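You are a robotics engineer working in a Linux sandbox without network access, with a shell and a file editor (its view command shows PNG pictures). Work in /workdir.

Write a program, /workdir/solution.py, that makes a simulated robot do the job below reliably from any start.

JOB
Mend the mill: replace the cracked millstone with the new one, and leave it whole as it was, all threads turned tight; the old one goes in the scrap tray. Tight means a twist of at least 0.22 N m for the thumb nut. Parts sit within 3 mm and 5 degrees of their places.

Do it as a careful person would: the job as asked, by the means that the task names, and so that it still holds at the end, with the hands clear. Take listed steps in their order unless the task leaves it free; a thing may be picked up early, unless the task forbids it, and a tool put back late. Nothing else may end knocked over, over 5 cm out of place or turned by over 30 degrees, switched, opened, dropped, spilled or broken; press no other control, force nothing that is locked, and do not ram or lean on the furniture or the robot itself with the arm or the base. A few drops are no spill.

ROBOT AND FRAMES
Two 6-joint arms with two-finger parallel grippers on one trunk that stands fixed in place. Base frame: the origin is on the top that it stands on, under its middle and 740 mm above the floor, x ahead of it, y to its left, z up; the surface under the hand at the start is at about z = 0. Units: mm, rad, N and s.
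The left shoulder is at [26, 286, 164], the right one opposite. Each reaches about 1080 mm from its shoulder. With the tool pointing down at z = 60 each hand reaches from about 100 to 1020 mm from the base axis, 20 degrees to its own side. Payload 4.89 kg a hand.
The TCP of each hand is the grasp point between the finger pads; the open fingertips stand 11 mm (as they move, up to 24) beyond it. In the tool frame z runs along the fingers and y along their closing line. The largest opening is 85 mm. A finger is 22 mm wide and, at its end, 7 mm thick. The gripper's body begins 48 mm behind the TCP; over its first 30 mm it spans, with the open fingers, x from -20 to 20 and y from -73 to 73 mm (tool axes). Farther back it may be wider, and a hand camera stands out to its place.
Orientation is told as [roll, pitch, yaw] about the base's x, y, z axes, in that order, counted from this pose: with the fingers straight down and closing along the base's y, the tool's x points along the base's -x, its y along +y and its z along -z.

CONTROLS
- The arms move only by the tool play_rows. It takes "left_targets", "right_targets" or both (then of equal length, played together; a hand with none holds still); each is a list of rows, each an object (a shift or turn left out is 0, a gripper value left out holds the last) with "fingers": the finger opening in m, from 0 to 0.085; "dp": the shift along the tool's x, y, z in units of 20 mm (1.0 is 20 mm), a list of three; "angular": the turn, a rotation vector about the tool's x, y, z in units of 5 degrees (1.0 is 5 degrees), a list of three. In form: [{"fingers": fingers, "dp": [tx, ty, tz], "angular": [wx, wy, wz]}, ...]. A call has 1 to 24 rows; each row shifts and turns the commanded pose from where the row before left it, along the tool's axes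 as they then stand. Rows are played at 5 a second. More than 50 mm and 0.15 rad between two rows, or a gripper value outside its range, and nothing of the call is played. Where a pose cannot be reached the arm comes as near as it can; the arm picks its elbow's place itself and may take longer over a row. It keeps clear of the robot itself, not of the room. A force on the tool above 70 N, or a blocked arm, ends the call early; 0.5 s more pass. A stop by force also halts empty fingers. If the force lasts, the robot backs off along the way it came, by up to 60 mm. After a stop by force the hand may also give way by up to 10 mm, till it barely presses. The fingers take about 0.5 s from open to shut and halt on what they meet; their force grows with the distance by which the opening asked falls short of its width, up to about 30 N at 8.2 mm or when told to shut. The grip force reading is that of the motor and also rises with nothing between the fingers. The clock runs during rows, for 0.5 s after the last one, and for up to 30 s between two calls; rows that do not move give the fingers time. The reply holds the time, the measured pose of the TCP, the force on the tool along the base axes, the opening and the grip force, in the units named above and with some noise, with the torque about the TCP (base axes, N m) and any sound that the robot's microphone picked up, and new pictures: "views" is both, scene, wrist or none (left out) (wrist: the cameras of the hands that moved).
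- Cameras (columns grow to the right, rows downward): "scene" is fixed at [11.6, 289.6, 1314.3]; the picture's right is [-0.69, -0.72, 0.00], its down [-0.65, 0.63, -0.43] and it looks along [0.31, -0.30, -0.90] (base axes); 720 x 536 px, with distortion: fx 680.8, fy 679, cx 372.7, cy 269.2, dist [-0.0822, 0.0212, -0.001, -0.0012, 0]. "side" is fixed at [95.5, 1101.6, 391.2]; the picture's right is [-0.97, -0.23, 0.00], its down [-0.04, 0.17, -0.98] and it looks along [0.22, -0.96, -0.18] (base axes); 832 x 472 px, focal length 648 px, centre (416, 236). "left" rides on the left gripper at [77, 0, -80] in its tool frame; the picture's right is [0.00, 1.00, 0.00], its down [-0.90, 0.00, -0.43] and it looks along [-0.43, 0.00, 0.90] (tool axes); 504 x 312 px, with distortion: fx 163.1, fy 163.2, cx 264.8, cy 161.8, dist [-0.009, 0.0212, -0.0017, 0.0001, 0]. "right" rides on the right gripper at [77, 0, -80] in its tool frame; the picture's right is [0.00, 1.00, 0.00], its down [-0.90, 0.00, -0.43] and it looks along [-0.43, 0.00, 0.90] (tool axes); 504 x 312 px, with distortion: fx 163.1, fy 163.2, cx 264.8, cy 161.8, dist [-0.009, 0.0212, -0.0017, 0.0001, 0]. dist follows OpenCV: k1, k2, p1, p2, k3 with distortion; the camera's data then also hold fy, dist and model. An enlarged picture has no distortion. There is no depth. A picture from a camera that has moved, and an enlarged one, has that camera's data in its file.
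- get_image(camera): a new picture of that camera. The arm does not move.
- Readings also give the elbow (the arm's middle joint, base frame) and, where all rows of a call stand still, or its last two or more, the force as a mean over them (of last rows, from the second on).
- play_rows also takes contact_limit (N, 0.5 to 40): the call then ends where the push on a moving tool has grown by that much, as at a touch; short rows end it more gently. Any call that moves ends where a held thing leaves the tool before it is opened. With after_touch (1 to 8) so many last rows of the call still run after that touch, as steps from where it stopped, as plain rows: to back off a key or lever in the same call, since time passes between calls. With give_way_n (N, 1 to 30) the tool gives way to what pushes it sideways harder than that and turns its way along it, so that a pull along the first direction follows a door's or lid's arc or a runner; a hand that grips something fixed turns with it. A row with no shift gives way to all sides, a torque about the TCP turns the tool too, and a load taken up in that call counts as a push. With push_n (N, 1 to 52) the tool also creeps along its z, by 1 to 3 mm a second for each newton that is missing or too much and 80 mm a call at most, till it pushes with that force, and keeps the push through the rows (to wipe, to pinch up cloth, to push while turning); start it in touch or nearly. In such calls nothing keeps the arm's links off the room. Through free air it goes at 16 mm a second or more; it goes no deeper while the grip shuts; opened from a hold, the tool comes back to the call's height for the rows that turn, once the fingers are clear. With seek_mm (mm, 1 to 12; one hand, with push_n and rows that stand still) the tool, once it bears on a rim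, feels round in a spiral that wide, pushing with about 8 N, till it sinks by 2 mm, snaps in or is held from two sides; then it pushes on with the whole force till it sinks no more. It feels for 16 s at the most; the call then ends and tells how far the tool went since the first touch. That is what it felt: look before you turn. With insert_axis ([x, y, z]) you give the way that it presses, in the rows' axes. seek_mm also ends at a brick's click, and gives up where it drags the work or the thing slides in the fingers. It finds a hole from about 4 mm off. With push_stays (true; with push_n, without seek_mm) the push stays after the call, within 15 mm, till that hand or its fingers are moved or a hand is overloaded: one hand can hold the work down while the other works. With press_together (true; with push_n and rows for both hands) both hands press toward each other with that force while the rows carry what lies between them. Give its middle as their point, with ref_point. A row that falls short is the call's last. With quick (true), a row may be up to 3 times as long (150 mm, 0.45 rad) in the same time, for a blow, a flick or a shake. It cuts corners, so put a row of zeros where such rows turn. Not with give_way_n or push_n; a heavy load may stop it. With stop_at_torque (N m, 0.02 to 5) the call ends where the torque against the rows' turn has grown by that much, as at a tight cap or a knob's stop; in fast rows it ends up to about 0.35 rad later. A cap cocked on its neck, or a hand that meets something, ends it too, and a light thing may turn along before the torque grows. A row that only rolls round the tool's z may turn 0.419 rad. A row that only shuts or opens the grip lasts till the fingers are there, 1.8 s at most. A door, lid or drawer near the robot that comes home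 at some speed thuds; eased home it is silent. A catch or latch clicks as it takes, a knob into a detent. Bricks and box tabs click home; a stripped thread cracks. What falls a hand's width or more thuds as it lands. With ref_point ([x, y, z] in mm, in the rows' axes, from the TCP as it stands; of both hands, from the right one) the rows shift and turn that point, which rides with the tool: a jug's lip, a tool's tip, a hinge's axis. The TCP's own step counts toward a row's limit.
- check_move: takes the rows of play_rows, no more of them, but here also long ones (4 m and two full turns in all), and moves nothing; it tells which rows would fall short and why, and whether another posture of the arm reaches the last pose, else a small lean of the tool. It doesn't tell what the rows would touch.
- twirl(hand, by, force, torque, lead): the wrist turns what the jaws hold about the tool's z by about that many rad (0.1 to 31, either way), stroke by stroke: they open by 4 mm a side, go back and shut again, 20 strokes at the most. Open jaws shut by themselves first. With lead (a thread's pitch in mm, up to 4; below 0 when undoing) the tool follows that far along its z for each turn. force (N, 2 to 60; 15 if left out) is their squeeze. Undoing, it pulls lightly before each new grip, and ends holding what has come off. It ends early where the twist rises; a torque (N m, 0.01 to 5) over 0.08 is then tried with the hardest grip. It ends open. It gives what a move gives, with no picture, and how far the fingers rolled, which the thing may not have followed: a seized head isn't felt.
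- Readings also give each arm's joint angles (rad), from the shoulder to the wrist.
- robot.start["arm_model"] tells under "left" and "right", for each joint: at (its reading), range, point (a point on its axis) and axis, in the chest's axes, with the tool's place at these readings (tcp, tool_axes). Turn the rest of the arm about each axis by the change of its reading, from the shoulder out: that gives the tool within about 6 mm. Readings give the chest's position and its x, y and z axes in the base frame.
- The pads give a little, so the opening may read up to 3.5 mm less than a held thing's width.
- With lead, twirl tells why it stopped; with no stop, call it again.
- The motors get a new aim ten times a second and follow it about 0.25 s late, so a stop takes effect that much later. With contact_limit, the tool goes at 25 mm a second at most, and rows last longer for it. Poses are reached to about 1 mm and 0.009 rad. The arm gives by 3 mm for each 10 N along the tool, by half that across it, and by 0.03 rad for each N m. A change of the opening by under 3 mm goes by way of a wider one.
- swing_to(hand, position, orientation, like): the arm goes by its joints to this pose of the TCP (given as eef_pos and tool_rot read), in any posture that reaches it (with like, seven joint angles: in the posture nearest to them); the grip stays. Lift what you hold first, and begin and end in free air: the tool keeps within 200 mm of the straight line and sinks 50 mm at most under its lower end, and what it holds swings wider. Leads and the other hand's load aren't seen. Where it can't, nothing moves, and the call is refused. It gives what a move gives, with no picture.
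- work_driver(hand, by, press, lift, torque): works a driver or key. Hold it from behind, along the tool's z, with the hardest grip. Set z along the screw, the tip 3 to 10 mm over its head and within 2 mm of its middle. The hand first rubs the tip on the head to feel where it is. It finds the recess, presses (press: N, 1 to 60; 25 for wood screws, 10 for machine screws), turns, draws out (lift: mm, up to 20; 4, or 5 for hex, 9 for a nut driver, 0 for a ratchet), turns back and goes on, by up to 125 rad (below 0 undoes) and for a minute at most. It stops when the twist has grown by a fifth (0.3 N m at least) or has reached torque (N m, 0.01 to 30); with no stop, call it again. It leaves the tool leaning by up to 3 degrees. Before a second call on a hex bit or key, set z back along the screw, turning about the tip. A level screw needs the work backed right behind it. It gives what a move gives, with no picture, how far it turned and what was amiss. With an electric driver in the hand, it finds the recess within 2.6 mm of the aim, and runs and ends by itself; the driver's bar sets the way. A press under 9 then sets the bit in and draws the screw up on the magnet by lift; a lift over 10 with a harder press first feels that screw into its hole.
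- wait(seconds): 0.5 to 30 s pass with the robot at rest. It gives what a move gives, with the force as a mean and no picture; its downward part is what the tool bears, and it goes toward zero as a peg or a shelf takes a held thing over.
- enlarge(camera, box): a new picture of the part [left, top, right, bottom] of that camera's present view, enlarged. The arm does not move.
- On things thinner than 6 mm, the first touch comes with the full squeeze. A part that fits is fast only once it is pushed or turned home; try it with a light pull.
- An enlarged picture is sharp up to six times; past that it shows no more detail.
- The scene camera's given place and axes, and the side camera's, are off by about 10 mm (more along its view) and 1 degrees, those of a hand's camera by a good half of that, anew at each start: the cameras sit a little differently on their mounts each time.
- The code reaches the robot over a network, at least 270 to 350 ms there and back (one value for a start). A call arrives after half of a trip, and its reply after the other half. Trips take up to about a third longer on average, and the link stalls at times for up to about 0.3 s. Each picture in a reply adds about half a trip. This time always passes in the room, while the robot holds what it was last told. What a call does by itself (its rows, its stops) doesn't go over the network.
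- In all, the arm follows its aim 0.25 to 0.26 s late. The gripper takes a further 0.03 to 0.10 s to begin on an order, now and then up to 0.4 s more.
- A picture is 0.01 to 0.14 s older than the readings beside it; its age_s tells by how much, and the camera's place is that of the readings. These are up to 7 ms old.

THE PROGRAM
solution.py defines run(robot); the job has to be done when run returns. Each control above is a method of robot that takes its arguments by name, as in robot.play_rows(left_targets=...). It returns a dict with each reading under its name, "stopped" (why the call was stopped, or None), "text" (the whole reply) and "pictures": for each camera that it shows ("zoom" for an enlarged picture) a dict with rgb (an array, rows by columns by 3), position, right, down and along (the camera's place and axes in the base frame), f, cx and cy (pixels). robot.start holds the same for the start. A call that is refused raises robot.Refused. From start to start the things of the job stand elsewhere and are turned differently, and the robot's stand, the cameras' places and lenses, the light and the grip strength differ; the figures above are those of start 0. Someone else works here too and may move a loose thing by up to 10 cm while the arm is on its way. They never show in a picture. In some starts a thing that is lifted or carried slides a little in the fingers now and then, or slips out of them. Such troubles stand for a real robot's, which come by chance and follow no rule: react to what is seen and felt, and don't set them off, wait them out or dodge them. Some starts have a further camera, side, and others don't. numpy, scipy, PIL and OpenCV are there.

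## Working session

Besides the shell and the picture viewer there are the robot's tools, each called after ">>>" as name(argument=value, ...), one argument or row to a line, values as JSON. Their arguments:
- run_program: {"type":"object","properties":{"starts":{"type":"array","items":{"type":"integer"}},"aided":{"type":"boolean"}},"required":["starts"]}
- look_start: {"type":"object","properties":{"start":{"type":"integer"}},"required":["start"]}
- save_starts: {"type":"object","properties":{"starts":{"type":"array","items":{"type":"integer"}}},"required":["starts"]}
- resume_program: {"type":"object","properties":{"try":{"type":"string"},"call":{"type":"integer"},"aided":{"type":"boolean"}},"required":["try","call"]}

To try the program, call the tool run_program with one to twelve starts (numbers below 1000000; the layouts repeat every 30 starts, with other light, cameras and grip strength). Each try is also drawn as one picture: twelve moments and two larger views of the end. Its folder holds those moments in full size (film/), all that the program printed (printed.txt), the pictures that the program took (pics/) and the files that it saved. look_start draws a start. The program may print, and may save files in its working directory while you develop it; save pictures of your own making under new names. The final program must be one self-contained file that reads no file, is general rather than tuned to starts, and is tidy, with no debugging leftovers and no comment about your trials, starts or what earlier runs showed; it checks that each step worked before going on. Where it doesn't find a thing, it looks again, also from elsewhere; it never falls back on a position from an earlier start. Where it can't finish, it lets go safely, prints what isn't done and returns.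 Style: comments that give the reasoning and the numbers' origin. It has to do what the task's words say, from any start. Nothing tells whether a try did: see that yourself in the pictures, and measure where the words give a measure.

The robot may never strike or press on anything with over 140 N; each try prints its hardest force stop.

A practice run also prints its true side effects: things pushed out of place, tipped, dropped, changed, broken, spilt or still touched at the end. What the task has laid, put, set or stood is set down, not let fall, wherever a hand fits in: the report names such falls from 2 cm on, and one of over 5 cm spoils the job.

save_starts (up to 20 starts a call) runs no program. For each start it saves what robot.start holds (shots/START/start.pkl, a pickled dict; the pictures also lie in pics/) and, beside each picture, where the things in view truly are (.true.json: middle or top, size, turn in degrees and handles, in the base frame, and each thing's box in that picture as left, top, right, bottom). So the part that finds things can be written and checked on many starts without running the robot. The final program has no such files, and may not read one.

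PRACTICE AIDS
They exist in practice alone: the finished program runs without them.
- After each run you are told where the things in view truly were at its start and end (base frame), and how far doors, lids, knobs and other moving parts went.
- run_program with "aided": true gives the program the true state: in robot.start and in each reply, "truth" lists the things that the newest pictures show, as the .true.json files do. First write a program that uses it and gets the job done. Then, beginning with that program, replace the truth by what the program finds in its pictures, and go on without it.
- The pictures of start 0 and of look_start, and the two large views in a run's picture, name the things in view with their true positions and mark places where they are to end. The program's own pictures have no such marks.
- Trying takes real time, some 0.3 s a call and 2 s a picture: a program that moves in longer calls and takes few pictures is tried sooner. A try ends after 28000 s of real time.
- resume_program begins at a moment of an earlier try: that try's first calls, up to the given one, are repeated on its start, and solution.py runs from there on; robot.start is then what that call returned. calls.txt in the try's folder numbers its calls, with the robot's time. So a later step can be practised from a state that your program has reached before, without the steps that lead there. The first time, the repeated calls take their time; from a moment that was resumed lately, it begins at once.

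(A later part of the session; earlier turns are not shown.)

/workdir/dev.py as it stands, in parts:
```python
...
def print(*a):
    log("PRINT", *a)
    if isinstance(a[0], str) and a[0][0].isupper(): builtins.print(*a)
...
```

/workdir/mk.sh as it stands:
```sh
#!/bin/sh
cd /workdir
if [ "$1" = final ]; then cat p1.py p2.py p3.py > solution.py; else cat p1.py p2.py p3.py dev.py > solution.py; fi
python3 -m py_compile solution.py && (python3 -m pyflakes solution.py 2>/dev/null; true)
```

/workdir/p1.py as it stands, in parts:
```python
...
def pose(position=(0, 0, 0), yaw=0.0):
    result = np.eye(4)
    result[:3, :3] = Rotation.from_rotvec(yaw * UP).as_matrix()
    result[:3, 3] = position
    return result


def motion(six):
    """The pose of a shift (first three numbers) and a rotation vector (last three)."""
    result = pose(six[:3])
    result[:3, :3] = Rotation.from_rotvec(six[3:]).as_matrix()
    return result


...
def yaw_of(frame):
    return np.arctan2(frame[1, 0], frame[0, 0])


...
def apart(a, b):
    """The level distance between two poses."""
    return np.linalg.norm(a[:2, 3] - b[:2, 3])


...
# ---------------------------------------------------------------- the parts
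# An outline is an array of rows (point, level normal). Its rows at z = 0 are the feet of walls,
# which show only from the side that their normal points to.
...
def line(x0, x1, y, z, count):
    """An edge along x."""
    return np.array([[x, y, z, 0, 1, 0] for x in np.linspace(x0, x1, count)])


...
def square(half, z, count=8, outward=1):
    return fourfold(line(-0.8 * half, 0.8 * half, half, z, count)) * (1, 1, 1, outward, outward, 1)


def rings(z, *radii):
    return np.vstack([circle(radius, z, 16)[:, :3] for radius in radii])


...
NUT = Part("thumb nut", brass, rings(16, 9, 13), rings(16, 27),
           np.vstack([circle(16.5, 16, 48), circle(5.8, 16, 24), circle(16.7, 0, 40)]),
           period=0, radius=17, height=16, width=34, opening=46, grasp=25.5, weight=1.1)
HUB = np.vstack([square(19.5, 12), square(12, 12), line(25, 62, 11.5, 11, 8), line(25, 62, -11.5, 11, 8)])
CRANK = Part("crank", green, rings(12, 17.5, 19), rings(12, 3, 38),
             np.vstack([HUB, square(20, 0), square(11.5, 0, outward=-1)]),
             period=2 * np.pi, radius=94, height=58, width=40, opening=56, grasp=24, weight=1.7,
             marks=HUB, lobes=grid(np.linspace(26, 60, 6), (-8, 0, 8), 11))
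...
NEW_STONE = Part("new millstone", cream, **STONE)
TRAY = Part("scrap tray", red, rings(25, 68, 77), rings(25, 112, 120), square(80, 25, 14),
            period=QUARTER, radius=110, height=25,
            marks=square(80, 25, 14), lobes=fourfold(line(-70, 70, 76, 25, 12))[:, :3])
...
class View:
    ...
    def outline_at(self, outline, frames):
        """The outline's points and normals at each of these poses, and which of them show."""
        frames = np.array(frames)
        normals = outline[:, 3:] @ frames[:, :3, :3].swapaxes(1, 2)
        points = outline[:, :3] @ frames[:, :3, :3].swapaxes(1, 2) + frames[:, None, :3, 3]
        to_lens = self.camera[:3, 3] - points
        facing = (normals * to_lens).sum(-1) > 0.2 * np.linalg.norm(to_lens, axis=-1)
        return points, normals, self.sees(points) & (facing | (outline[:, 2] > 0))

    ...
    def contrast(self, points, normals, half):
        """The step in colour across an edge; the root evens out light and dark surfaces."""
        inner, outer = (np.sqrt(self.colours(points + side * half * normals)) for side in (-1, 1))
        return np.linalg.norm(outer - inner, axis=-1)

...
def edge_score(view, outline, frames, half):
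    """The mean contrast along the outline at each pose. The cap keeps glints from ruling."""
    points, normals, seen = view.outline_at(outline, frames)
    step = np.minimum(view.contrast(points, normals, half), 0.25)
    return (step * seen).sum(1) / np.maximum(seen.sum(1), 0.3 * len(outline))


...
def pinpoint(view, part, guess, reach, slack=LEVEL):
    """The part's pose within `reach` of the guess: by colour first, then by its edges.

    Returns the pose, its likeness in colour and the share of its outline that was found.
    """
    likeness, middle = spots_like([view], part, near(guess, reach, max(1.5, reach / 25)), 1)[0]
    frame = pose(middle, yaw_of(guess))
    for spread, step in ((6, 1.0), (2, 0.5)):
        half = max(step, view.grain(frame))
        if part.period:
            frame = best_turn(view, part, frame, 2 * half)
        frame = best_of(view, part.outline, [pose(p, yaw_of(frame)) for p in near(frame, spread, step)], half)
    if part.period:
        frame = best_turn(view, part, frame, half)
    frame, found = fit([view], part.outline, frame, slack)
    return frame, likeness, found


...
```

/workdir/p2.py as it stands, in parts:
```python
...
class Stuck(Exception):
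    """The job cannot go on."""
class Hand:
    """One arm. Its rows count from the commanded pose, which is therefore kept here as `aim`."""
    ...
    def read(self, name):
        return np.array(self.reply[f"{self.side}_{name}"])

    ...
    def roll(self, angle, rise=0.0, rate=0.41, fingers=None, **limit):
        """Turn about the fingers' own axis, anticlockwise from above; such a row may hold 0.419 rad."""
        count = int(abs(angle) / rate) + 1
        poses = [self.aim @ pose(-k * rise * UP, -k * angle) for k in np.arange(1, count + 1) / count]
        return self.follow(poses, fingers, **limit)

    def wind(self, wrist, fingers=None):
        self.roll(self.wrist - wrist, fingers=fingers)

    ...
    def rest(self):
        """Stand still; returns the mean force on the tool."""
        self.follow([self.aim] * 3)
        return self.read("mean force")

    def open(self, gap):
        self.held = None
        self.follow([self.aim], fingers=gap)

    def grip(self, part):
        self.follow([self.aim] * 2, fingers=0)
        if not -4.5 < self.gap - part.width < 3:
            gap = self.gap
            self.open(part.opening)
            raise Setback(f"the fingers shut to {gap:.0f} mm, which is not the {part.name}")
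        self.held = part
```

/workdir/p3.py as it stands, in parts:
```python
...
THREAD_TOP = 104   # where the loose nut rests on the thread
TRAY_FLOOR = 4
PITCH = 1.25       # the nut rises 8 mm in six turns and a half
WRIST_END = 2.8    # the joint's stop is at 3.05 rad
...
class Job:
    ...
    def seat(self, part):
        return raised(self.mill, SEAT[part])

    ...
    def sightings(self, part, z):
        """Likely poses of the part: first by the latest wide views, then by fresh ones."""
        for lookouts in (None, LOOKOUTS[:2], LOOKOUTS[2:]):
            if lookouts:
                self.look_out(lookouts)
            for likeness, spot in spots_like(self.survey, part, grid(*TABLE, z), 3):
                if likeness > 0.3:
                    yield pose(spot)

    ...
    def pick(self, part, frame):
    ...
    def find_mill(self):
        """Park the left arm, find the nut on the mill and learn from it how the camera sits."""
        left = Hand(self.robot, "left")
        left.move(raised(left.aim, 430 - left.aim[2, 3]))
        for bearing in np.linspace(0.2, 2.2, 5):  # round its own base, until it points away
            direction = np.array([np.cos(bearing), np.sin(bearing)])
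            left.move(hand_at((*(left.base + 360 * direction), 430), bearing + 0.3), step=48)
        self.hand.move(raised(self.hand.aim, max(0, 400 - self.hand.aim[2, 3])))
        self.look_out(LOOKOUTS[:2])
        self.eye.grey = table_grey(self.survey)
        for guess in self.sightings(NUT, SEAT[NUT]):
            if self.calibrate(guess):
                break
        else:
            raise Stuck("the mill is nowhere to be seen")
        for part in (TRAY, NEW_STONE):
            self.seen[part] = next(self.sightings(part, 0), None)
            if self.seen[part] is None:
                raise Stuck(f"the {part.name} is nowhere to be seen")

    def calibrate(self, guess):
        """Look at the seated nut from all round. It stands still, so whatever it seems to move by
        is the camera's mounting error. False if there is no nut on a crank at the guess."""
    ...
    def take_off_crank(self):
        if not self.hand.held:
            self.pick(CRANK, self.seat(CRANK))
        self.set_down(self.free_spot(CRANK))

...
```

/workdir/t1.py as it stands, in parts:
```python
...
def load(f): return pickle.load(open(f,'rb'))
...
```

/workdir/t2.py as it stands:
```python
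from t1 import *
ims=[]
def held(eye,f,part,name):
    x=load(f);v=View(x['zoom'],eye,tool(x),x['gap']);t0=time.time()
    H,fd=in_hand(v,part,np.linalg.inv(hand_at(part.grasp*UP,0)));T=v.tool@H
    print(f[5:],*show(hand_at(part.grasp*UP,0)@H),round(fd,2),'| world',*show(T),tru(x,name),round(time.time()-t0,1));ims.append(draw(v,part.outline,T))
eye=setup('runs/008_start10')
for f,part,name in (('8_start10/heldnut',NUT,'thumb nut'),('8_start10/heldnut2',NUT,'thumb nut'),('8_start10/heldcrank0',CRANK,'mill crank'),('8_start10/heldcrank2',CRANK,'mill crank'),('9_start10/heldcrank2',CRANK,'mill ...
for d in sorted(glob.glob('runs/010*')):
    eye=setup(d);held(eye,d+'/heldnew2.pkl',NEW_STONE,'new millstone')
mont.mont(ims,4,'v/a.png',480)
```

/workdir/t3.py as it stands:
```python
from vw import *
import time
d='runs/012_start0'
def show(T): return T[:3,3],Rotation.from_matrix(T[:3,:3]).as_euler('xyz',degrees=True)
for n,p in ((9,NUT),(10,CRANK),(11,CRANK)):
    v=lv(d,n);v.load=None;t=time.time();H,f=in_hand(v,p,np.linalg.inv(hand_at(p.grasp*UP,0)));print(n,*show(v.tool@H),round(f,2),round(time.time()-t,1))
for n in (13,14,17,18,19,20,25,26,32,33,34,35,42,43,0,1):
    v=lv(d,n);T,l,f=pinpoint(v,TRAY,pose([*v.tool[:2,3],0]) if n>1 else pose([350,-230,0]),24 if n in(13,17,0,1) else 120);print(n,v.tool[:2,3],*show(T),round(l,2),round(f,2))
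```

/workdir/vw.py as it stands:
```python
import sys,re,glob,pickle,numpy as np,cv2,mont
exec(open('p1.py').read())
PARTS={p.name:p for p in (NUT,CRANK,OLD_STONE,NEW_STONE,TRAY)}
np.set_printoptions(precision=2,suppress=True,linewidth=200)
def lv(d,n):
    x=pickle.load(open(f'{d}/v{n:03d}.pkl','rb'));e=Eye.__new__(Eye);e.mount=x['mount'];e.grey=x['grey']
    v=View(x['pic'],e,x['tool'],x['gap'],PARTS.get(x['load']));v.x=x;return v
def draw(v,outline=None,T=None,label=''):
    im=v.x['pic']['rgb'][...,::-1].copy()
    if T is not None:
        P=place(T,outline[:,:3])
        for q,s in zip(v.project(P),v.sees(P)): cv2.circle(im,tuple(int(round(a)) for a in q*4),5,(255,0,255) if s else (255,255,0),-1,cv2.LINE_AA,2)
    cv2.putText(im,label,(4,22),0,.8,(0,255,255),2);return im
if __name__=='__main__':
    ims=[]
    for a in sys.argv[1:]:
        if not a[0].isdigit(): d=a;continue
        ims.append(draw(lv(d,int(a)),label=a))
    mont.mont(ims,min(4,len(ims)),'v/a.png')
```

View /workdir/v/a.png

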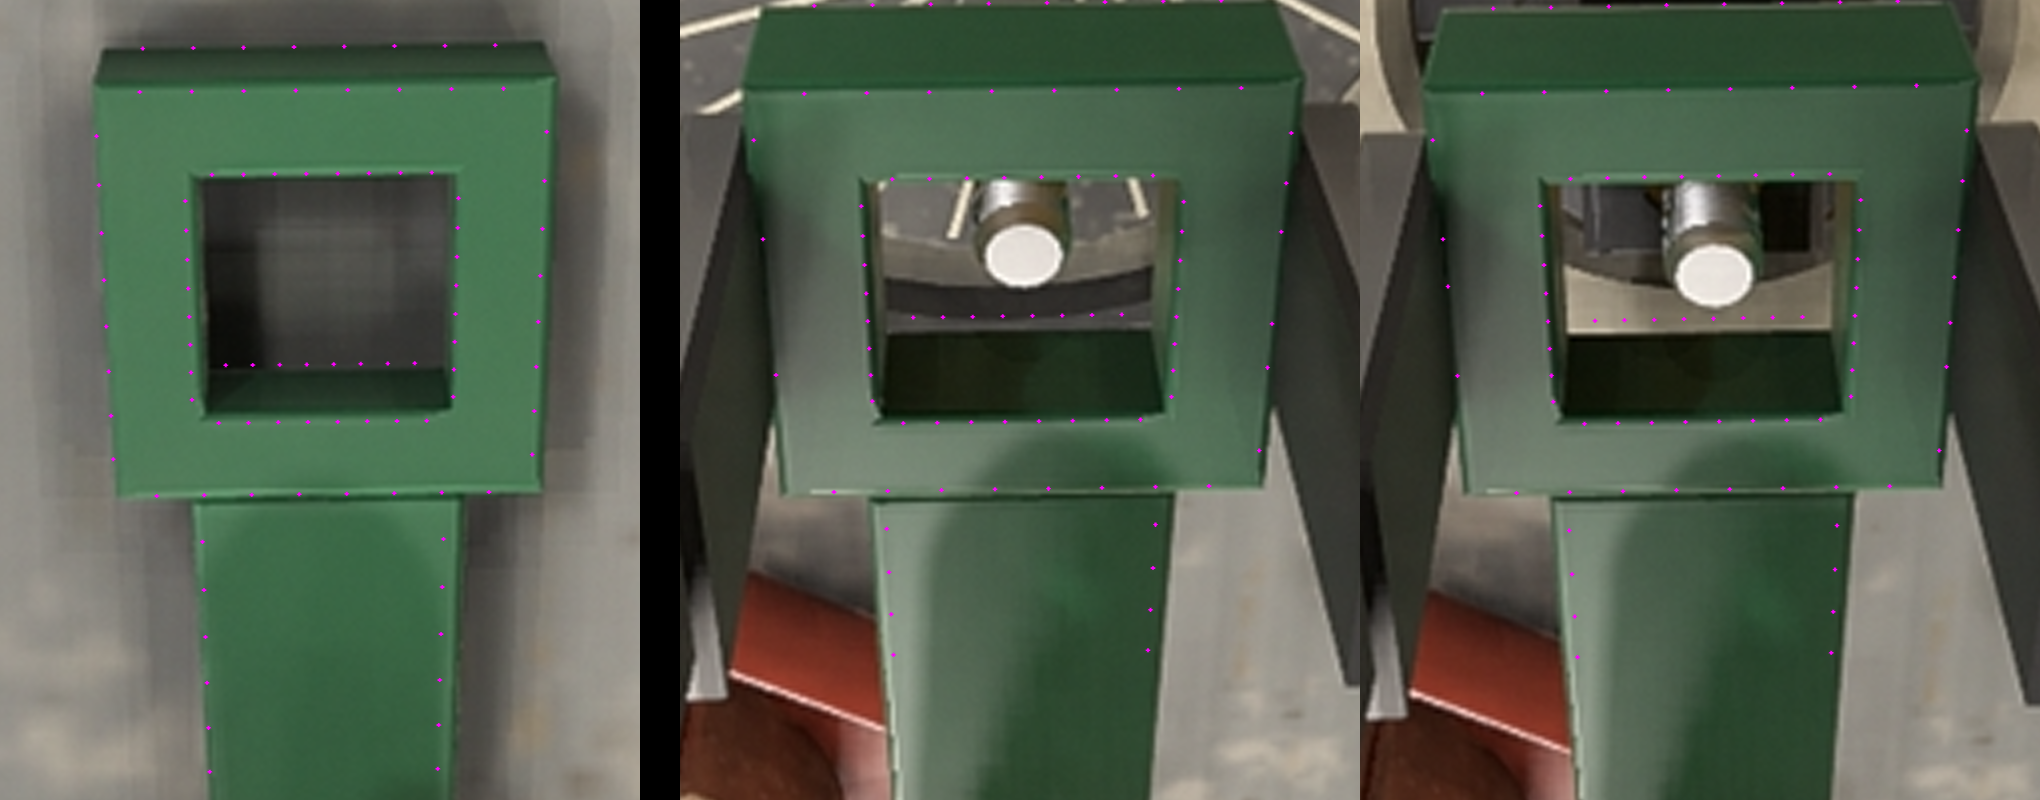

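```bash
cd /workdir; python3 - <<'E'
s=open('p1.py').read()
def rep(a,b,c=1):
    global s
    assert a in s,a
    s=s.replace(a,b)
rep("HUB = np.vstack([square(19.5, 12), square(12, 12), line(25, 62, 11.5, 11, 8), line(25, 62, -11.5, 11, 8)])","HUB = np.vstack([square(19.9, 11.6), square(11.6, 11.6), line(25, 62, 13, 10, 8), line(25, 62, -13, 10, 8)])")
rep("square(20, 0), square(11.5, 0, outward=-1)","square(20, 0.5), square(11.5, 2, outward=-1)")
rep("(facing | (outline[:, 2] > 0))","(facing | (outline[:, 2] > 3))")
rep("Its rows at z = 0 are the feet","Its rows below z = 3 are the feet")
rep("rings(25, 112, 120), square(80, 25, 14),","rings(25, 112, 120),\n            np.vstack([square(80, 24, 14), square(75.5, 24, 14)]),")
open('p1.py','w').write(s)
E
python3 t2.py | grep crank | cut -c1-200; python3 t3.py | cut -c1-100; python3 t1.py | grep crank
```

```text
008_start10/heldcrank0.pkl [-0.74  0.01  1.68] [-0.02  7.9  -0.29] 0.9 | world [370.46  -9.87 116.58] [  0.09   8.13 -90.34] ([370.0, -49.0, 141.0], -90.0, 8, [105.0, 178.0]) 1.5
008_start10/heldcrank2.pkl [ 1.56 -0.55  1.33] [0.48 0.85 0.35] 1.0 | world [369.99 -11.81 102.83] [  0.59   0.73 -89.77] ([370.0, -48.0, 132.0], -90.0, 0, [103.0, 161.0]) 1.4
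009_start10/heldcrank2.pkl [ 0.14 -0.39  0.85] [0.23 1.6  0.16] 0.93 | world [369.31 -10.27 102.75] [  0.     1.77 -89.92] ([369.0, -47.0, 130.0], -90.0, 0, [101.0, 160.0]) 1.4
9 [215.05 -10.8   62.41] [-0.19 -0.44  0.  ] 1.0 1.3
10 [204.84 -89.58  69.7 ] [  0.89   8.92 -89.91] 0.94 1.5
11 [205.47 -93.74  60.64] [  0.06  12.52 -89.61] 0.92 1.5
13 [ 351.5 -231. ] [ 351.38 -218.2    -0.  ] [-0.01  0.   83.06] 1.0 0.5
14 [ 351.5 -231. ] [ 349.26 -217.24   -0.02] [-0.01  0.01 84.02] 1.0 0.57
17 [ 369.5 -197.7] [ 350.45 -216.48    0.  ] [-0.01 -0.   84.63] 1.0 0.68
18 [ 369.5 -197.7] [ 350.45 -216.3    -0.01] [-0.02 -0.01 84.63] 1.0 0.69
19 [ 389.8 -242.7] [ 349.99 -217.54    0.  ] [ -0.01   0.   -95.21] 1.0 0.59
20 [ 389.8 -242.7] [ 350.02 -217.76    0.02] [ -0.01  -0.01 174.63] 1.0 0.62
25 [ 380.8 -239.6] [ 350.44 -217.8     0.01] [ 0.01 -0.   84.72] 0.99 0.68
26 [ 380.8 -239.6] [ 350.43 -217.76    0.01] [ 0.01 -0.   84.67] 0.99 0.58
32 [ 327.5 -210.7] [ 344.43 -215.9    -0.  ] [  0.     0.01 174.62] 0.76 0.63
33 [ 327.5 -210.7] [ 344.47 -215.96   -0.  ] [  0.     0.01 174.68] 0.76 0.66
34 [ 362.2 -182.9] [ 349.58 -220.82   -0.02] [ -0.02   0.02 174.55] 1.0 0.65
35 [ 362.2 -182.9] [ 349.37 -218.54   -0.  ] [ 0.01 -0.   84.23] 1.0 0.44
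42 [ 276.2 -203. ] [ 307.29 -236.06   -0.  ] [  -0.    -0.  -139.1] 0.15 0.2
43 [ 276.2 -203. ] [ 284.34 -214.9     0.  ] [-0.    0.   93.23] 0.13 0.24
0 [ 228.9 -151.4] [ 350.94 -222.28    0.  ] [-0.    0.01 84.3 ] 1.0 0.74
1 [228.8 101.6] [ 349.67 -226.98    0.01] [  0.05   0.   174.56] 1.0 0.66
tablecrank [189.95 -40.02  -0.01] [ -0.     0.02 -90.16] 0.97 0.85 ([190.0, -75.0, 29.0], -90.0, 0, [0.0, 58.0]) 0.4
sagcrank [369.76 -10.63  85.11] [  0.32   7.61 -90.41] 0.92 0.84 ([370.0, -49.0, 111.0], -90.0, 8, [74.0, 147.0]) 0.4
```

```bash
cd /workdir; python3 - <<'E'
s=open('p1.py').read()
def rep(a,b,c=1):
    global s
    assert a in s,a
    s=s.replace(a,b)
rep("rings(25, 112, 120),\n            np.vstack([square(80, 24, 14), square(75.5, 24, 14)]),","rings(25, 112, 120), square(80, 24, 14),")
rep("step = np.minimum(view.contrast(points, normals, half), 0.25)","step = 0.3 * np.tanh(view.contrast(points, normals, half) / 0.3)")
rep('''    frame = pose(middle, yaw_of(guess))
    for spread, step in ((6, 1.0), (2, 0.5)):''','''    frame = pose(middle, yaw_of(guess))
    for spread, step in ((8, 1.0), (4, 0.5)):''')
open('p1.py','w').write(s)

s=open('p3.py').read()
rep('''                    yield pose(spot)''','''                    yield pose(spot)''')
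rep('''            self.pick(CRANK, self.seat(CRANK))''','''            self.pick(CRANK, self.seat(CRANK) @ SAG)''')
rep('''TRAY_FLOOR = 4
''','''SAG = motion([0, 0, 2.5, 0, 0.14, 0])  # without the nut the crank hangs by 8 degrees
TRAY_FLOOR = 4
''')
rep('''            if self.seen[part] is None:
                raise Stuck(f"the {part.name} is nowhere to be seen")
''','''            if self.seen[part] is None:
                raise Stuck(f"the {part.name} is nowhere to be seen")
            view = min(self.survey, key=lambda view: apart(view.tool, self.seen[part]))
            self.seen[part] = pinpoint(view, part, self.seen[part], 15)[0]
''')
open('p3.py','w').write(s)
E
python3 t3.py | cut -c1-100; python3 t1.py | grep -E "new|old"| cut -c1-100 | head -8; ./mk.sh
```

```text
9 [215.02 -10.8   62.43] [-0.15 -0.36 -0.  ] 1.0 1.2
10 [204.87 -89.5   69.79] [  0.85   8.98 -89.96] 0.95 1.3
11 [205.46 -93.8   60.56] [  0.05  12.49 -89.61] 0.93 1.6
13 [ 351.5 -231. ] [ 352.72 -218.33    0.01] [ 0.   -0.   84.76] 1.0 1.0
14 [ 351.5 -231. ] [ 352.84 -218.45    0.01] [ 0.   -0.   84.81] 1.0 1.0
17 [ 369.5 -197.7] [ 352.86 -217.6    -0.  ] [  0.    -0.01 175.04] 1.0 0.86
18 [ 369.5 -197.7] [ 353.17 -216.48   -0.01] [-0.02 -0.   84.69] 1.0 0.8
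19 [ 389.8 -242.7] [ 352.03 -217.87    0.01] [-0.   -0.   84.73] 1.0 1.0
20 [ 389.8 -242.7] [ 352.08 -217.96    0.01] [ 0.01 -0.01 84.71] 1.0 1.0
25 [ 380.8 -239.6] [ 352.58 -218.01    0.01] [-0.   -0.   84.81] 0.99 1.0
26 [ 380.8 -239.6] [ 352.78 -218.04    0.01] [ 0.01 -0.01 84.85] 0.99 1.0
32 [ 327.5 -210.7] [ 348.95 -216.14   -0.01] [-0.01  0.   84.66] 0.76 0.85
33 [ 327.5 -210.7] [ 348.81 -216.25   -0.01] [-0.01  0.   84.59] 0.76 0.86
34 [ 362.2 -182.9] [ 352.86 -216.53   -0.01] [-0.02 -0.   84.59] 1.0 0.79
35 [ 362.2 -182.9] [ 353.02 -216.38   -0.  ] [-0.01 -0.   84.7 ] 1.0 0.82
42 [ 276.2 -203. ] [ 300.25 -249.03    0.  ] [  0.     0.   147.19] 0.15 0.27
43 [ 276.2 -203. ] [ 283.65 -223.18   -0.  ] [  0.    -0.   102.08] 0.13 0.33
0 [ 228.9 -151.4] [ 349.53 -221.76   -0.  ] [ 0.02  0.   84.46] 1.0 1.0
1 [228.8 101.6] [ 347.48 -227.15    0.  ] [  0.03  -0.01 174.48] 1.0 0.79
oldstone [370.21 -10.54  45.99] [   0.02   -0.04 -174.27] 1.59 0.86 ([370.0, -10.0, 71.0], -90.0, 0,
new0 [373.26 197.97  -0.  ] [-0.01  0.01 14.46] 1.07 0.92 ([373.0, 198.0, 25.0], 105.0, 0, [0.0, 50.
new1 [373.86 197.88   0.03] [ -0.01   0.01 104.56] 1.09 0.92 ([373.0, 198.0, 25.0], 105.0, 0, [0.0, 
   new0 [344.12 227.45   0.02] [ 0.03  0.   92.69] 1.08 0.89 [344.0, 228.0, 25.0] 1.0
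   new1 [344.04 227.91   0.02] [ -0.02  -0.01 179.82] 1.0 0.86 [344.0, 228.0, 25.0] 1.0
   new0 [ 46.21 158.72  -0.01] [ -0.01   0.   136.24] 1.09 0.88 [47.0, 158.0, 25.0] 48.0
   new1 [ 46.   158.18  -0.01] [ -0.01  -0.01 137.36] 1.03 0.85 [47.0, 158.0, 25.0] 48.0
   new0 [ 111.14 -130.24   -0.01] [   0.      0.04 -121.65] 1.05 0.92 [112.0, -130.0, 25.0] 58.0
```

>>> run_program(
  starts=[0,10,3],
  aided=true,
)

```text
start 0: the program ran to its end; ended at 552 s after 351 calls; force stops 0; side effects: none; picture: runs/013_start0/film.png
truly, at the start (base frame, mm): new millstone middle [324.0, 174.0, 25.0], turned -154.0 degrees; mill crank middle [371.0, -46.0, 113.0], turned -90.0 degrees; thumb nut middle [371.0, -10.0, 104.0], turned -90.0 degrees; cracked millstone middle [371.0, -10.0, 71.0], turned -90.0 degrees; scrap tray top [350.0, -218.0, 4.0], turned -95.0 degrees; leaflet middle [623.0, 52.0, 133.0], turned -95.0 degrees; press spindle middle [430.0, 315.0, 56.0], turned -90.0 degrees; spindle holder middle [430.0, 315.0, 18.0], turned -90.0 degrees; wing nut middle [335.0, 335.0, 12.0], turned -50.0 degrees; pressing block middle [430.0, 420.0, 18.0], turned -90.0 degrees; scrap tray middle [350.0, -218.0, 13.0], turned -95.0 degrees
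truly, at the end (base frame, mm): new millstone middle [370.0, -10.0, 71.0], turned -180.0 degrees; mill crank middle [370.0, -46.0, 113.0], turned -90.0 degrees; thumb nut middle [371.0, -10.0, 104.0], turned 135.0 degrees; cracked millstone middle [356.0, -218.0, 29.0], turned -95.0 degrees; scrap tray top [350.0, -218.0, 4.0], turned -95.0 degrees; leaflet middle [623.0, 52.0, 133.0], turned -95.0 degrees; scrap tray middle [350.0, -218.0, 13.0], turned -95.0 degrees; press spindle middle [430.0, 315.0, 56.0], turned -90.0 degrees; spindle holder middle [430.0, 315.0, 18.0], turned -90.0 degrees; wing nut middle [335.0, 335.0, 12.0], turned -50.0 degrees
The mill is mended.

start 10: the program ran to its end; ended at 317 s after 219 calls; force stops 0; side effects: fm stone is still touched; picture: runs/013_start10/film.png
truly, at the start (base frame, mm): new millstone middle [373.0, 198.0, 25.0], turned 105.0 degrees; mill crank middle [371.0, -46.0, 113.0], turned -90.0 degrees; thumb nut middle [370.0, -10.0, 104.0], turned -90.0 degrees; cracked millstone middle [370.0, -10.0, 71.0], turned -90.0 degrees; scrap tray top [285.0, -242.0, 4.0], turned -121.0 degrees; press spindle middle [430.0, 315.0, 56.0], turned -90.0 degrees; spindle holder middle [430.0, 315.0, 18.0], turned -90.0 degrees; leaflet middle [617.0, -60.0, 133.0], turned -83.0 degrees; pressing block middle [430.0, 420.0, 18.0], turned -90.0 degrees; wing nut middle [336.0, 335.0, 12.0], turned -50.0 degrees; scrap tray middle [285.0, -242.0, 13.0], turned -121.0 degrees; wing nut middle [336.0, 420.0, 12.0], turned -90.0 degrees
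truly, at the end (base frame, mm): new millstone middle [287.0, -243.0, 79.0], turned 59.0 degrees; mill crank middle [245.0, 105.0, 29.0], turned -90.0 degrees; thumb nut middle [214.0, -10.0, 8.0], turned 158.0 degrees; cracked millstone middle [287.0, -237.0, 29.0], turned -120.0 degrees; scrap tray top [285.0, -242.0, 4.0], turned -121.0 degrees; scrap tray middle [285.0, -242.0, 13.0], turned -121.0 degrees; leaflet middle [617.0, -60.0, 133.0], turned -83.0 degrees
Could not put the cracked millstone in the scrap tray: the cracked millstone slipped out of the fingers.
Could not put the cracked millstone in the scrap tray: something is in the way of the cracked millstone.
Could not put the cracked millstone in the scrap tray: something is in the way of the cracked millstone.
Could not put the cracked millstone in the scrap tray: something is in the way of the cracked millstone.
Could not put the cracked millstone in the scrap tray: something is in the way of the cracked millstone.
Stopped: something is in the way of the cracked millstone. Not done: put the cracked millstone in the scrap tray, fit the new millstone, fit the crank, screw the thumb nut tight.

start 3: the program ran to its end; ended at 482 s after 291 calls; force stops 0; side effects: none; picture: runs/013_start3/film.png
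truly, at the start (base frame, mm): new millstone middle [118.0, 240.0, 25.0], turned 94.0 degrees; mill crank middle [321.0, 4.0, 113.0], turned -90.0 degrees; thumb nut middle [320.0, 40.0, 104.0], turned -90.0 degrees; cracked millstone middle [320.0, 40.0, 71.0], turned -90.0 degrees; scrap tray top [310.0, -210.0, 4.0], turned -76.0 degrees; leaflet middle [577.0, -32.0, 133.0], turned -97.0 degrees; press spindle middle [380.0, 365.0, 56.0], turned -90.0 degrees; leaflet middle [594.0, 660.0, 133.0], turned -90.0 degrees; spindle holder middle [380.0, 365.0, 18.0], turned -90.0 degrees; pressing block middle [380.0, 470.0, 18.0], turned -90.0 degrees; scrap tray middle [310.0, -210.0, 13.0], turned -76.0 degrees
truly, at the end (base frame, mm): new millstone middle [321.0, 40.0, 71.0], turned 90.0 degrees; mill crank middle [320.0, 4.0, 113.0], turned -91.0 degrees; thumb nut middle [320.0, 40.0, 104.0], turned 119.0 degrees; cracked millstone middle [315.0, -210.0, 29.0], turned -76.0 degrees; scrap tray top [310.0, -210.0, 4.0], turned -76.0 degrees; leaflet middle [577.0, -32.0, 133.0], turned -97.0 degrees; scrap tray middle [310.0, -210.0, 13.0], turned -76.0 degrees; press spindle middle [380.0, 365.0, 56.0], turned -90.0 degrees; spindle holder middle [380.0, 365.0, 18.0], turned -90.0 degrees; wing nut middle [286.0, 385.0, 12.0], turned -50.0 degrees
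The mill is mended.
```

```bash
cd /workdir; sed -n '/^ fit_new_stone/,$p' runs/013_start0/log.txt | grep -v -E "pinpoint|grip nut|PRINT height|rest" | cut -c1-130; echo; grep -E "PRINT (torque|height|early)" runs/013_start3/log.txt | cut -c1-70; echo; sed -n '/^ scrap_old/,$p' runs/013_start10/log.txt | head -32 | cut -c1-150
```

```text
 fit_new_stone   [t248 <356.3 -217.6 67.5|0.1 -0.8 -4.9> F[-0. -0.  1.] g39.4]
   locate new  [t248 <356.3 -217.6 67.5|0.1 -0.8 -4.9> F[-0. -0.  1.] g39.4]
     ~truth v14 cracked millstone [356.0, -218.0, 29.0] -95.0 0 [4.0, 54.0]
   pick new <324.0 173.4 -0.0|0.0 -0.0 -155.3>  [t254 <323.9 169.2 106.5|-0.1 -0.1 25.0> F[ 0. -0. -0.] g85.2]
     grip new  -> None t266 <323.8 174.2 62.3|-0.2 0.3 24.5> F[-1.  1.  0.] g22.1
   slide_on <370.5 -10.0 46.0|0.0 0.0 -90.1> 66  [t268 <323.4 174.3 191.0|-0.2 0.4 24.5> F[ 0. -1. -6.] g22.1]
     ~truth v15 new millstone [373.0, -8.0, 148.0] -180.0 1 [122.0, 173.0]
     in_hand v15 new <-0.0 0.0 62.5|0.0 0.0 0.0>  -> (<-0.2 0.0 62.5|0.1 -0.1 0.2> 0.92) 
     feel -28 step=2 limit=5 -> False t280 <370.6 -9.3 155.0|0.2 0.1 0.3> F[-0.  0. -6.] g22.1
     feel -52.52 step=3 limit=6 -> True t285 <369.8 -9.7 108.4|0.1 0.3 0.2> F[ 0. -1. -5.] g22.1
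 fit_crank   [t286 <369.5 -8.9 108.6|0.2 0.2 0.2> F[-0.  1. -0.] g39.7]
   locate crank  [t286 <369.5 -8.9 108.6|0.2 0.2 0.2> F[-0.  1. -0.] g39.7]
     ~truth v16 new millstone [370.0, -9.0, 71.0] -180.0 0 [46.0, 96.0]
     ~truth v16 mill crank [157.0, -77.0, 29.0] -105.0 0 [0.0, 58.0]
     ~truth v17 mill crank [136.0, -54.0, 29.0] -110.0 0 [0.0, 58.0]
   pick crank <148.0 -20.9 -0.0|0.0 0.0 -110.4>  [t298 <148.7 -22.1 101.4|0.2 0.0 -110.8> F[-0.  0. -1.] g85.1]
     grip crank  -> None t311 <148.0 -21.3 25.9|0.2 0.2 -110.6> F[0. 0. 1.] g39.8
   slide_on <370.5 -10.0 84.0|0.0 0.0 -90.1> 12  [t313 <145.3 -21.8 190.0|0.2 0.2 -110.6> F[ 0.  1. -1.] g39.8]
     ~truth v19 mill crank [372.0, -44.0, 149.0] -90.0 0 [119.0, 178.0]
     in_hand v19 crank <-0.0 0.0 24.0|0.0 0.0 0.0>  -> (<-0.1 -0.3 26.7|-0.6 0.6 -0.4> 0.80) 
     feel -28 step=2 limit=5 -> False t328 <371.0 -10.1 121.1|-0.5 -0.5 -90.5> F[ 0.  0. -1.] g39.8
     feel -16.38 step=3 limit=6 -> True t330 <370.6 -9.9 110.1|-0.5 -0.5 -90.5> F[-0. -0. -1.] g39.8
 fit_nut   [t331 <370.6 -9.9 110.1|-0.5 -0.5 -90.5> F[-1.  0. -0.] g56.3]
   locate nut  [t331 <370.6 -9.9 110.1|-0.5 -0.5 -90.5> F[-1.  0. -0.] g56.3]
     ~truth v20 new millstone [370.0, -10.0, 71.0] -180.0 0 [46.0, 96.0]
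     ~truth v20 mill crank [370.0, -50.0, 109.0] -90.0 11 [70.0, 149.0]
   pick nut <216.3 -9.5 0.0|-0.0 0.0 0.3>  [t337 <219.2 -11.7 105.8|-0.2 0.2 0.7> F[ 0. -0.  0.] g84.9]
   slide_on <370.5 -10.0 104.0|0.0 0.0 -90.1> 8  [t352 <216.9 -7.9 188.2|-0.3 0.3 0.3> F[ 0. -0. -1.] g33.7]
     ~truth v21 thumb nut [373.0, -9.0, 129.0] 159.0 0 [120.0, 137.0]
     in_hand v21 nut <-0.0 0.0 25.5|0.0 0.0 0.0>  -> (<-0.0 0.1 26.5|0.1 0.5 0.0> 0.99) 
     feel -23.85 step=2 limit=5 -> True t362 <369.8 -9.9 130.2|0.1 -0.8 -0.2> F[0. 0. 0.] g33.7
   ~truth v22 thumb nut [371.0, -10.0, 112.0] 159.0 0 [104.0, 120.0]
   nut_height 104  -> 103.41 
   ~truth v23 mill crank [370.0, -50.0, 110.0] -90.0 11 [71.0, 149.0]
   ~truth v23 thumb nut [371.0, -10.0, 110.0] -163.0 0 [102.0, 118.0]
   nut_height 102.29  -> 102.44 
   ~truth v24 mill crank [370.0, -49.0, 110.0] -90.0 9 [73.0, 148.0]
   ~truth v24 thumb nut [371.0, -10.0, 109.0] -124.0 0 [101.0, 117.0]
   nut_height 101.33  -> 101.28 
   ~truth v25 mill crank [371.0, -48.0, 111.0] -90.0 7 [74.0, 147.0]
   ~truth v25 thumb nut [371.0, -10.0, 108.0] -84.0 0 [100.0, 116.0]
   nut_height 100.17  -> 100.33 
   ~truth v26 mill crank [370.0, -48.0, 111.0] -90.0 6 [77.0, 146.0]
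   ~truth v26 thumb nut [371.0, -10.0, 107.0] -46.0 0 [99.0, 115.0]
   nut_height 99.22  -> 99.06 
   ~truth v27 mill crank [371.0, -47.0, 112.0] -90.0 4 [79.0, 145.0]
   ~truth v27 thumb nut [371.0, -10.0, 106.0] -7.0 0 [98.0, 114.0]
   nut_height 97.94  -> 97.90 
   ~truth v28 mill crank [371.0, -46.0, 112.0] -90.0 2 [81.0, 144.0]
   ~truth v28 thumb nut [371.0, -10.0, 105.0] 32.0 0 [97.0, 113.0]
   nut_height 96.79  -> 96.81 
   PRINT torque [-0.21  0.19 -0.12] 1.389
   PRINT torque [0.02 0.01 0.13] 1.415
   PRINT torque [ 0.12 -0.21  0.09] 1.449
   PRINT torque [ 0.15 -0.21  0.12] 1.477
   PRINT torque [0.06 0.05 0.13] 1.504
   PRINT torque [ 0.24 -0.25  0.19] 1.534
   PRINT torque [ 0.15 -0.25  0.2 ] 1.566
   PRINT torque [-0.19  0.27  0.18] 1.59
   PRINT torque [ 0.25 -0.32  0.24] 1.621
   PRINT torque [ 0.24 -0.35  0.26] 1.649
   PRINT torque [0.09 0.06 0.24] 1.677
   PRINT torque [0.12 0.03 0.27] 1.709
   PRINT torque [ 0.16 -0.18  0.26] 1.742
   PRINT torque [-0.02  0.24  0.29] 1.766
   PRINT torque [0.11 0.15 0.15] 1.803
   PRINT torque [ 0.1  -0.07  0.14] 1.831
   PRINT torque [-0.09  0.25  0.18] 1.861
   PRINT torque [-0.1   0.18  0.21] 1.892
   PRINT torque [ 0.05 -0.2   0.13] 1.923
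   PRINT torque [-0.09  0.28  0.08] 1.958
   PRINT torque [-0.08  0.26  0.08] 1.986
   PRINT torque [ 0.12 -0.2   0.03] 2.012
   PRINT torque [ 0.12 -0.25  0.01] 2.047
   PRINT torque [ 0.05 -0.01  0.02] 2.073
   PRINT torque [-0.05  0.19 -0.09] 2.108
   PRINT torque [ 0.09 -0.24 -0.14] 2.136
   PRINT torque [-0.01  0.18 -0.08] 2.168
   PRINT torque [-0.17  0.31  0.06] 2.197
   PRINT torque [-0.06 -0.09  0.35] 2.224
   PRINT torque [-0.09 -0.22  0.49] 2.251
   ~truth v29 mill crank [370.0, -46.0, 113.0] -90.0 1 [83.0, 143.0]
   ~truth v29 thumb nut [371.0, -10.0, 104.0] 135.0 0 [96.0, 112.0]
   nut_height 96  -> 96.12 
 PRINT The mill is mended.
 END t551 <371.1 -12.8 190.6|0.1 0.1 -91.8> F[1. 0. 0.] g46.5 <370.5 -10.0 0.0|0.0 0.0 -90.1>

   PRINT height 103.44714803787744 37.43344890558625
   PRINT height 102.25525460686588 31.44233907082167
   PRINT height 101.37315020096652 27.00839871678551
   PRINT height 100.01223234720241 20.167679466346296
   PRINT height 98.97882110023433 14.973187975767084
   PRINT height 97.69896214920985 8.539915210695654
   PRINT height 96.83488852355914 4.1966074434877365
   PRINT torque [ 0.04 -0.04 -0.07] 1.389
   PRINT torque [-0.21  0.21  0.17] 1.414
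   PRINT torque [-0.15  0.16  0.16] 1.445
   PRINT torque [ 0.07 -0.08  0.2 ] 1.47
   PRINT torque [ 0.26 -0.33  0.18] 1.504
   PRINT torque [-0.08  0.15  0.24] 1.532
   PRINT torque [-0.06  0.04  0.32] 1.559
   PRINT torque [-0.14  0.13  0.32] 1.587
   PRINT torque [0.03 0.02 0.26] 1.616
   PRINT torque [-0.26  0.4   0.43] 1.649
   PRINT height 95.56050174491153

 scrap_old_stone   [t207 <244.9 141.7 25.7|-1.1 0.2 -89.9> F[-0. -0.  0.] g56.5]
   locate cracked  [t207 <244.9 141.7 25.7|-1.1 0.2 -89.9> F[-0. -0.  0.] g56.5]
     ~truth v11 mill crank [245.0, 105.0, 29.0] -90.0 0 [0.0, 58.0]
     pinpoint v11 cracked <370.5 -9.6 46.0|0.0 0.0 -90.0> 24  -> (<369.8 -9.8 46.0|0.0 0.0 -1.1> 1.60 0.80) 
   pick cracked <369.8 -9.8 46.0|0.0 0.0 -1.1>  [t213 <370.5 -8.8 150.5|0.0 0.2 0.5> F[ 0. -1. -0.] g85.0]
     grip cracked  -> None t224 <369.7 -9.3 108.9|0.1 0.2 -1.4> F[ 1.  0. -0.] g21.8
     feel 70.60 limit=17.40 -> False t228 <369.2 -9.0 179.7|0.0 0.2 -1.5> F[-0. -0. -5.] g21.8
   locate tray  [t229 <369.5 -10.0 191.1|0.1 0.1 -1.5> F[ 0. -0. -5.] g21.8]
     !! locate Setback('the cracked millstone slipped out of the fingers') t233 <289.6 -234.9 131.6|-0.2 -0.2 -31.3> F[-0. -1. -1.] g0.3
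   !! scrap_old_stone Setback('the cracked millstone slipped out of the fingers') t233 <289.6 -234.9 131.6|-0.2 -0.2 -31.3> F[-0. -1. -1.] g0.3
 PRINT Could not put the cracked millstone in the scrap tray: the cracked millstone slipped out of the fingers.
 recover   [t233 <289.6 -234.9 131.6|-0.2 -0.2 -31.3> F[-0. -1. -1.] g0.3]
 scrap_old_stone   [t236 <289.1 -235.0 190.4|-0.3 -0.1 -31.3> F[ 0. -0.  0.] g85.0]
   locate cracked  [t236 <289.1 -235.0 190.4|-0.3 -0.1 -31.3> F[ 0. -0.  0.] g85.0]
     ~truth v12 cracked millstone [287.0, -237.0, 29.0] -120.0 0 [4.0, 54.0]
     pinpoint v12 cracked <369.8 -9.8 46.0|0.0 0.0 -1.1> 24  -> (<347.5 -13.5 46.0|0.0 0.0 156.4> 0.16 0.43) 
     pinpoint v13 cracked <369.8 -9.8 46.0|0.0 0.0 -1.1> 120  -> (<244.4 86.8 46.0|-0.0 -0.0 55.9> 0.68 0.37) 
     pinpoint v14 cracked <244.4 86.8 46.0|-0.0 -0.0 55.9> 24  -> (<221.6 117.8 46.0|-0.0 0.0 179.3> 0.52 0.28) 
     pinpoint v15 cracked <244.4 86.8 46.0|-0.0 -0.0 55.9> 120  -> (<329.8 190.7 46.0|0.0 -0.0 -146.3> 0.73 0.45) 
     pinpoint v16 cracked <329.8 190.7 46.0|0.0 -0.0 -146.3> 24  -> (<340.2 180.8 46.0|0.0 -0.0 -14.2> 0.86 0.38) 
     pinpoint v17 cracked <329.8 190.7 46.0|0.0 -0.0 -146.3> 120  -> (<341.6 178.7 46.0|0.0 0.0 92.9> 0.67 0.50) 
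     pinpoint v18 cracked <341.6 178.7 46.0|0.0 0.0 92.9> 24  -> (<338.8 188.4 46.0|0.0 -0.0 -176.0> 0.86 0.31) 
     pinpoint v19 cracked <341.6 178.7 46.0|0.0 0.0 92.9> 120  -> (<343.2 203.3 46.0|0.0 -0.0 -151.3> 0.69 0.50) 
     pinpoint v20 cracked <375.0 200.0 0.0|0.0 0.0 0.0> 24  -> (<373.7 198.3 0.0|-0.1 0.0 -165.6> 1.09 0.93) 
   pick cracked <373.7 198.3 0.0|-0.1 0.0 -165.6>  [t263 <374.8 200.0 103.7|0.0 0.2 0.1> F[ 0. -0.  0.] g85.0]
     grip cracked  -> None t274 <374.2 197.7 62.5|0.4 -0.4 14.7> F[-1.  1.  0.] g21.9
   locate tray  [t276 <373.2 198.2 189.5|0.3 -0.3 14.8> F[-0.  0. -7.] g21.9]
     ~truth v21 new millstone [286.0, -238.0, 88.0] 58.0 1 [62.0, 114.0]
     pinpoint v21 tray <287.5 -236.8 -0.0|0.0 -0.0 58.5> 24  -> (<289.1 -241.5 -0.0|-0.0 -0.0 58.8> 1.00 0.82) 
   set_down <289.1 -241.5 4.0|-0.0 -0.0 58.8>  [t282 <287.4 -237.8 125.2|-0.3 0.0 -31.4> F[-1.  0. -5.] g21.9]
     ~truth v22 new millstone [287.0, -242.0, 92.0] 59.0 1 [66.0, 118.0]
     in_hand v22 cracked <-0.0 0.0 62.5|0.0 0.0 0.0>  -> (<1.1 -0.4 62.9|-0.2 0.2 -0.1> 0.94) 
```

```bash
cd /workdir; awk '$2>478 && $2<500' runs/013_start0/calls.txt | cut -c1-60; python3 - <<'E'
import pickle
print([t for t in pickle.load(open('/workdir/runs/013_start0/v029.pkl','rb'))['truth'] if t['name']=='thumb nut'])
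E
cat > t5.py <<'E'
from vw import *
V=[lv('runs/012_start0',n) for n in (13,17,19,25,34,42)]
T=pose([350.2,-218,0],np.radians(-95.3))
for z in (20,22,24,26,28):
    print(z,np.array([np.mean([edge_score(v,square(h,z,14),[T],.6)[0] for v in V]) for h in np.arange(76,81.1,.5)]))
E
python3 t5.py
```

```text
294 479.1 s play_rows
295 480.3 s play_rows
296 481.7 s play_rows
297 482.8 s play_rows
298 484.2 s play_rows
299 485.3 s play_rows
300 486.7 s play_rows
301 487.8 s play_rows
302 489.2 s play_rows
303 490.3 s play_rows
304 491.7 s play_rows
305 492.8 s play_rows
306 494.2 s play_rows
307 495.3 s play_rows
308 496.7 s play_rows
309 497.8 s play_rows
310 499.2 s play_rows
[{'name': 'thumb nut', 'centre': [371.0, -10.0, 104.0], 'size': [34.0, 34.0, 16.0], 'yaw': 135.0, 'tilt': 0, 'foot_top_z': [96.0, 112.0]}]
20 [0.07 0.07 0.08 0.09 0.1  0.11 0.12 0.12 0.13 0.14 0.14]
22 [0.06 0.07 0.09 0.11 0.13 0.14 0.13 0.12 0.14 0.14 0.14]
24 [0.07 0.09 0.12 0.15 0.16 0.15 0.13 0.13 0.15 0.14 0.1 ]
26 [0.1  0.13 0.16 0.17 0.15 0.13 0.13 0.14 0.12 0.09 0.06]
28 [0.14 0.16 0.17 0.16 0.14 0.13 0.11 0.1  0.08 0.05 0.04]
```

```bash
cd /workdir; awk '$2>455 && $2<480' runs/013_start0/calls.txt | cut -c1-60 | tr '\n' ';'; cat > exp.py <<'E'

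np.set_printoptions(precision=2, suppress=True, linewidth=220)
def run(robot):
    h=Hand(robot,'right');L=open('log.txt','w')
    def st(tag):
        extra=[l for l in h.reply['text'].split('\n') if not l.startswith(('left','right','clock','chest'))]
        print(tag,'q %.3f'%h.wrist,'T',h.read('torque'),'F',h.read('ft_force').round(0),'z %.1f'%h.pose[2,3],'g',h.gap,[e[:150] if 'row' not in e else e[30:75] for e in extra][:2],file=L,flush=True)
    st('start');h.grip(NUT);st('grip')
    h.roll(-1.5,-.3);st('q')
    for lim in (0.1,0.2,0.3,0.4,0.4,0.5,0.65,0.8,1.0):
        q=h.wrist;n=min(2.9,2.95-q)
        if n<1.2:
            h.open(46);h.wind(-0.5);h.grip(NUT);st('  regrip');n=2.9
        s=h.roll(-n,0,rate=0.13,stop_at_torque=lim);st('lim %.2f %s'%(lim,s))
        h.rest();st('   rest')
        q=h.wrist
        h.roll(0.2,0,rate=0.05);st('   undo .2')
        h.roll(1.3,0,rate=0.3);st('   undo')
        h.open(46);h.grip(NUT)
E
cat p1.py p2.py exp.py > solution.py
```

```text
280 456.2 s play_rows;281 457.2 s play_rows;282 458.3 s play_rows;283 459.3 s play_rows;284 460.4 s play_rows;285 460.7 s enlarge;286 462.4 s play_rows;287 464.0 s play_rows;288 469.7 s play_rows;289 472.6 s play_rows;290 474.1 s play_rows;291 475.1 s play_rows;292 476.6 s play_rows;293 477.6 s play_rows;294 479.1 s play_rows;
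```

>>> resume_program(
  try="013_start0",
  call=285,
)

```text
start 0: the program ran to its end; ended at 575 s after 56 calls; force stops 0; side effects: fm nut is still touched; picture: runs/014_start0/film.png
truly, at the start (base frame, mm): new millstone middle [324.0, 174.0, 25.0], turned -154.0 degrees; mill crank middle [371.0, -46.0, 113.0], turned -90.0 degrees; thumb nut middle [371.0, -10.0, 104.0], turned -90.0 degrees; cracked millstone middle [371.0, -10.0, 71.0], turned -90.0 degrees; scrap tray top [350.0, -218.0, 4.0], turned -95.0 degrees; leaflet middle [623.0, 52.0, 133.0], turned -95.0 degrees; press spindle middle [430.0, 315.0, 56.0], turned -90.0 degrees; spindle holder middle [430.0, 315.0, 18.0], turned -90.0 degrees; wing nut middle [335.0, 335.0, 12.0], turned -50.0 degrees; pressing block middle [430.0, 420.0, 18.0], turned -90.0 degrees; scrap tray middle [350.0, -218.0, 13.0], turned -95.0 degrees
truly, at the end (base frame, mm): new millstone middle [370.0, -10.0, 71.0], turned -180.0 degrees; mill crank middle [371.0, -46.0, 113.0], turned -90.0 degrees; thumb nut middle [371.0, -10.0, 104.0], turned -151.0 degrees; cracked millstone middle [356.0, -218.0, 29.0], turned -95.0 degrees; scrap tray top [350.0, -218.0, 4.0], turned -95.0 degrees; scrap tray middle [350.0, -218.0, 13.0], turned -95.0 degrees; leaflet middle [623.0, 52.0, 133.0], turned -95.0 degrees; press spindle middle [430.0, 315.0, 56.0], turned -90.0 degrees; spindle holder middle [430.0, 315.0, 18.0], turned -90.0 degrees; wing nut middle [335.0, 335.0, 12.0], turned -50.0 degrees; cross beam middle [245.0, 400.0, 14.0], turned -87.0 degrees; wing nut middle [335.0, 420.0, 12.0], turned -90.0 degrees; pressing block middle [430.0, 420.0, 18.0], turned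 -90.0 degrees
```

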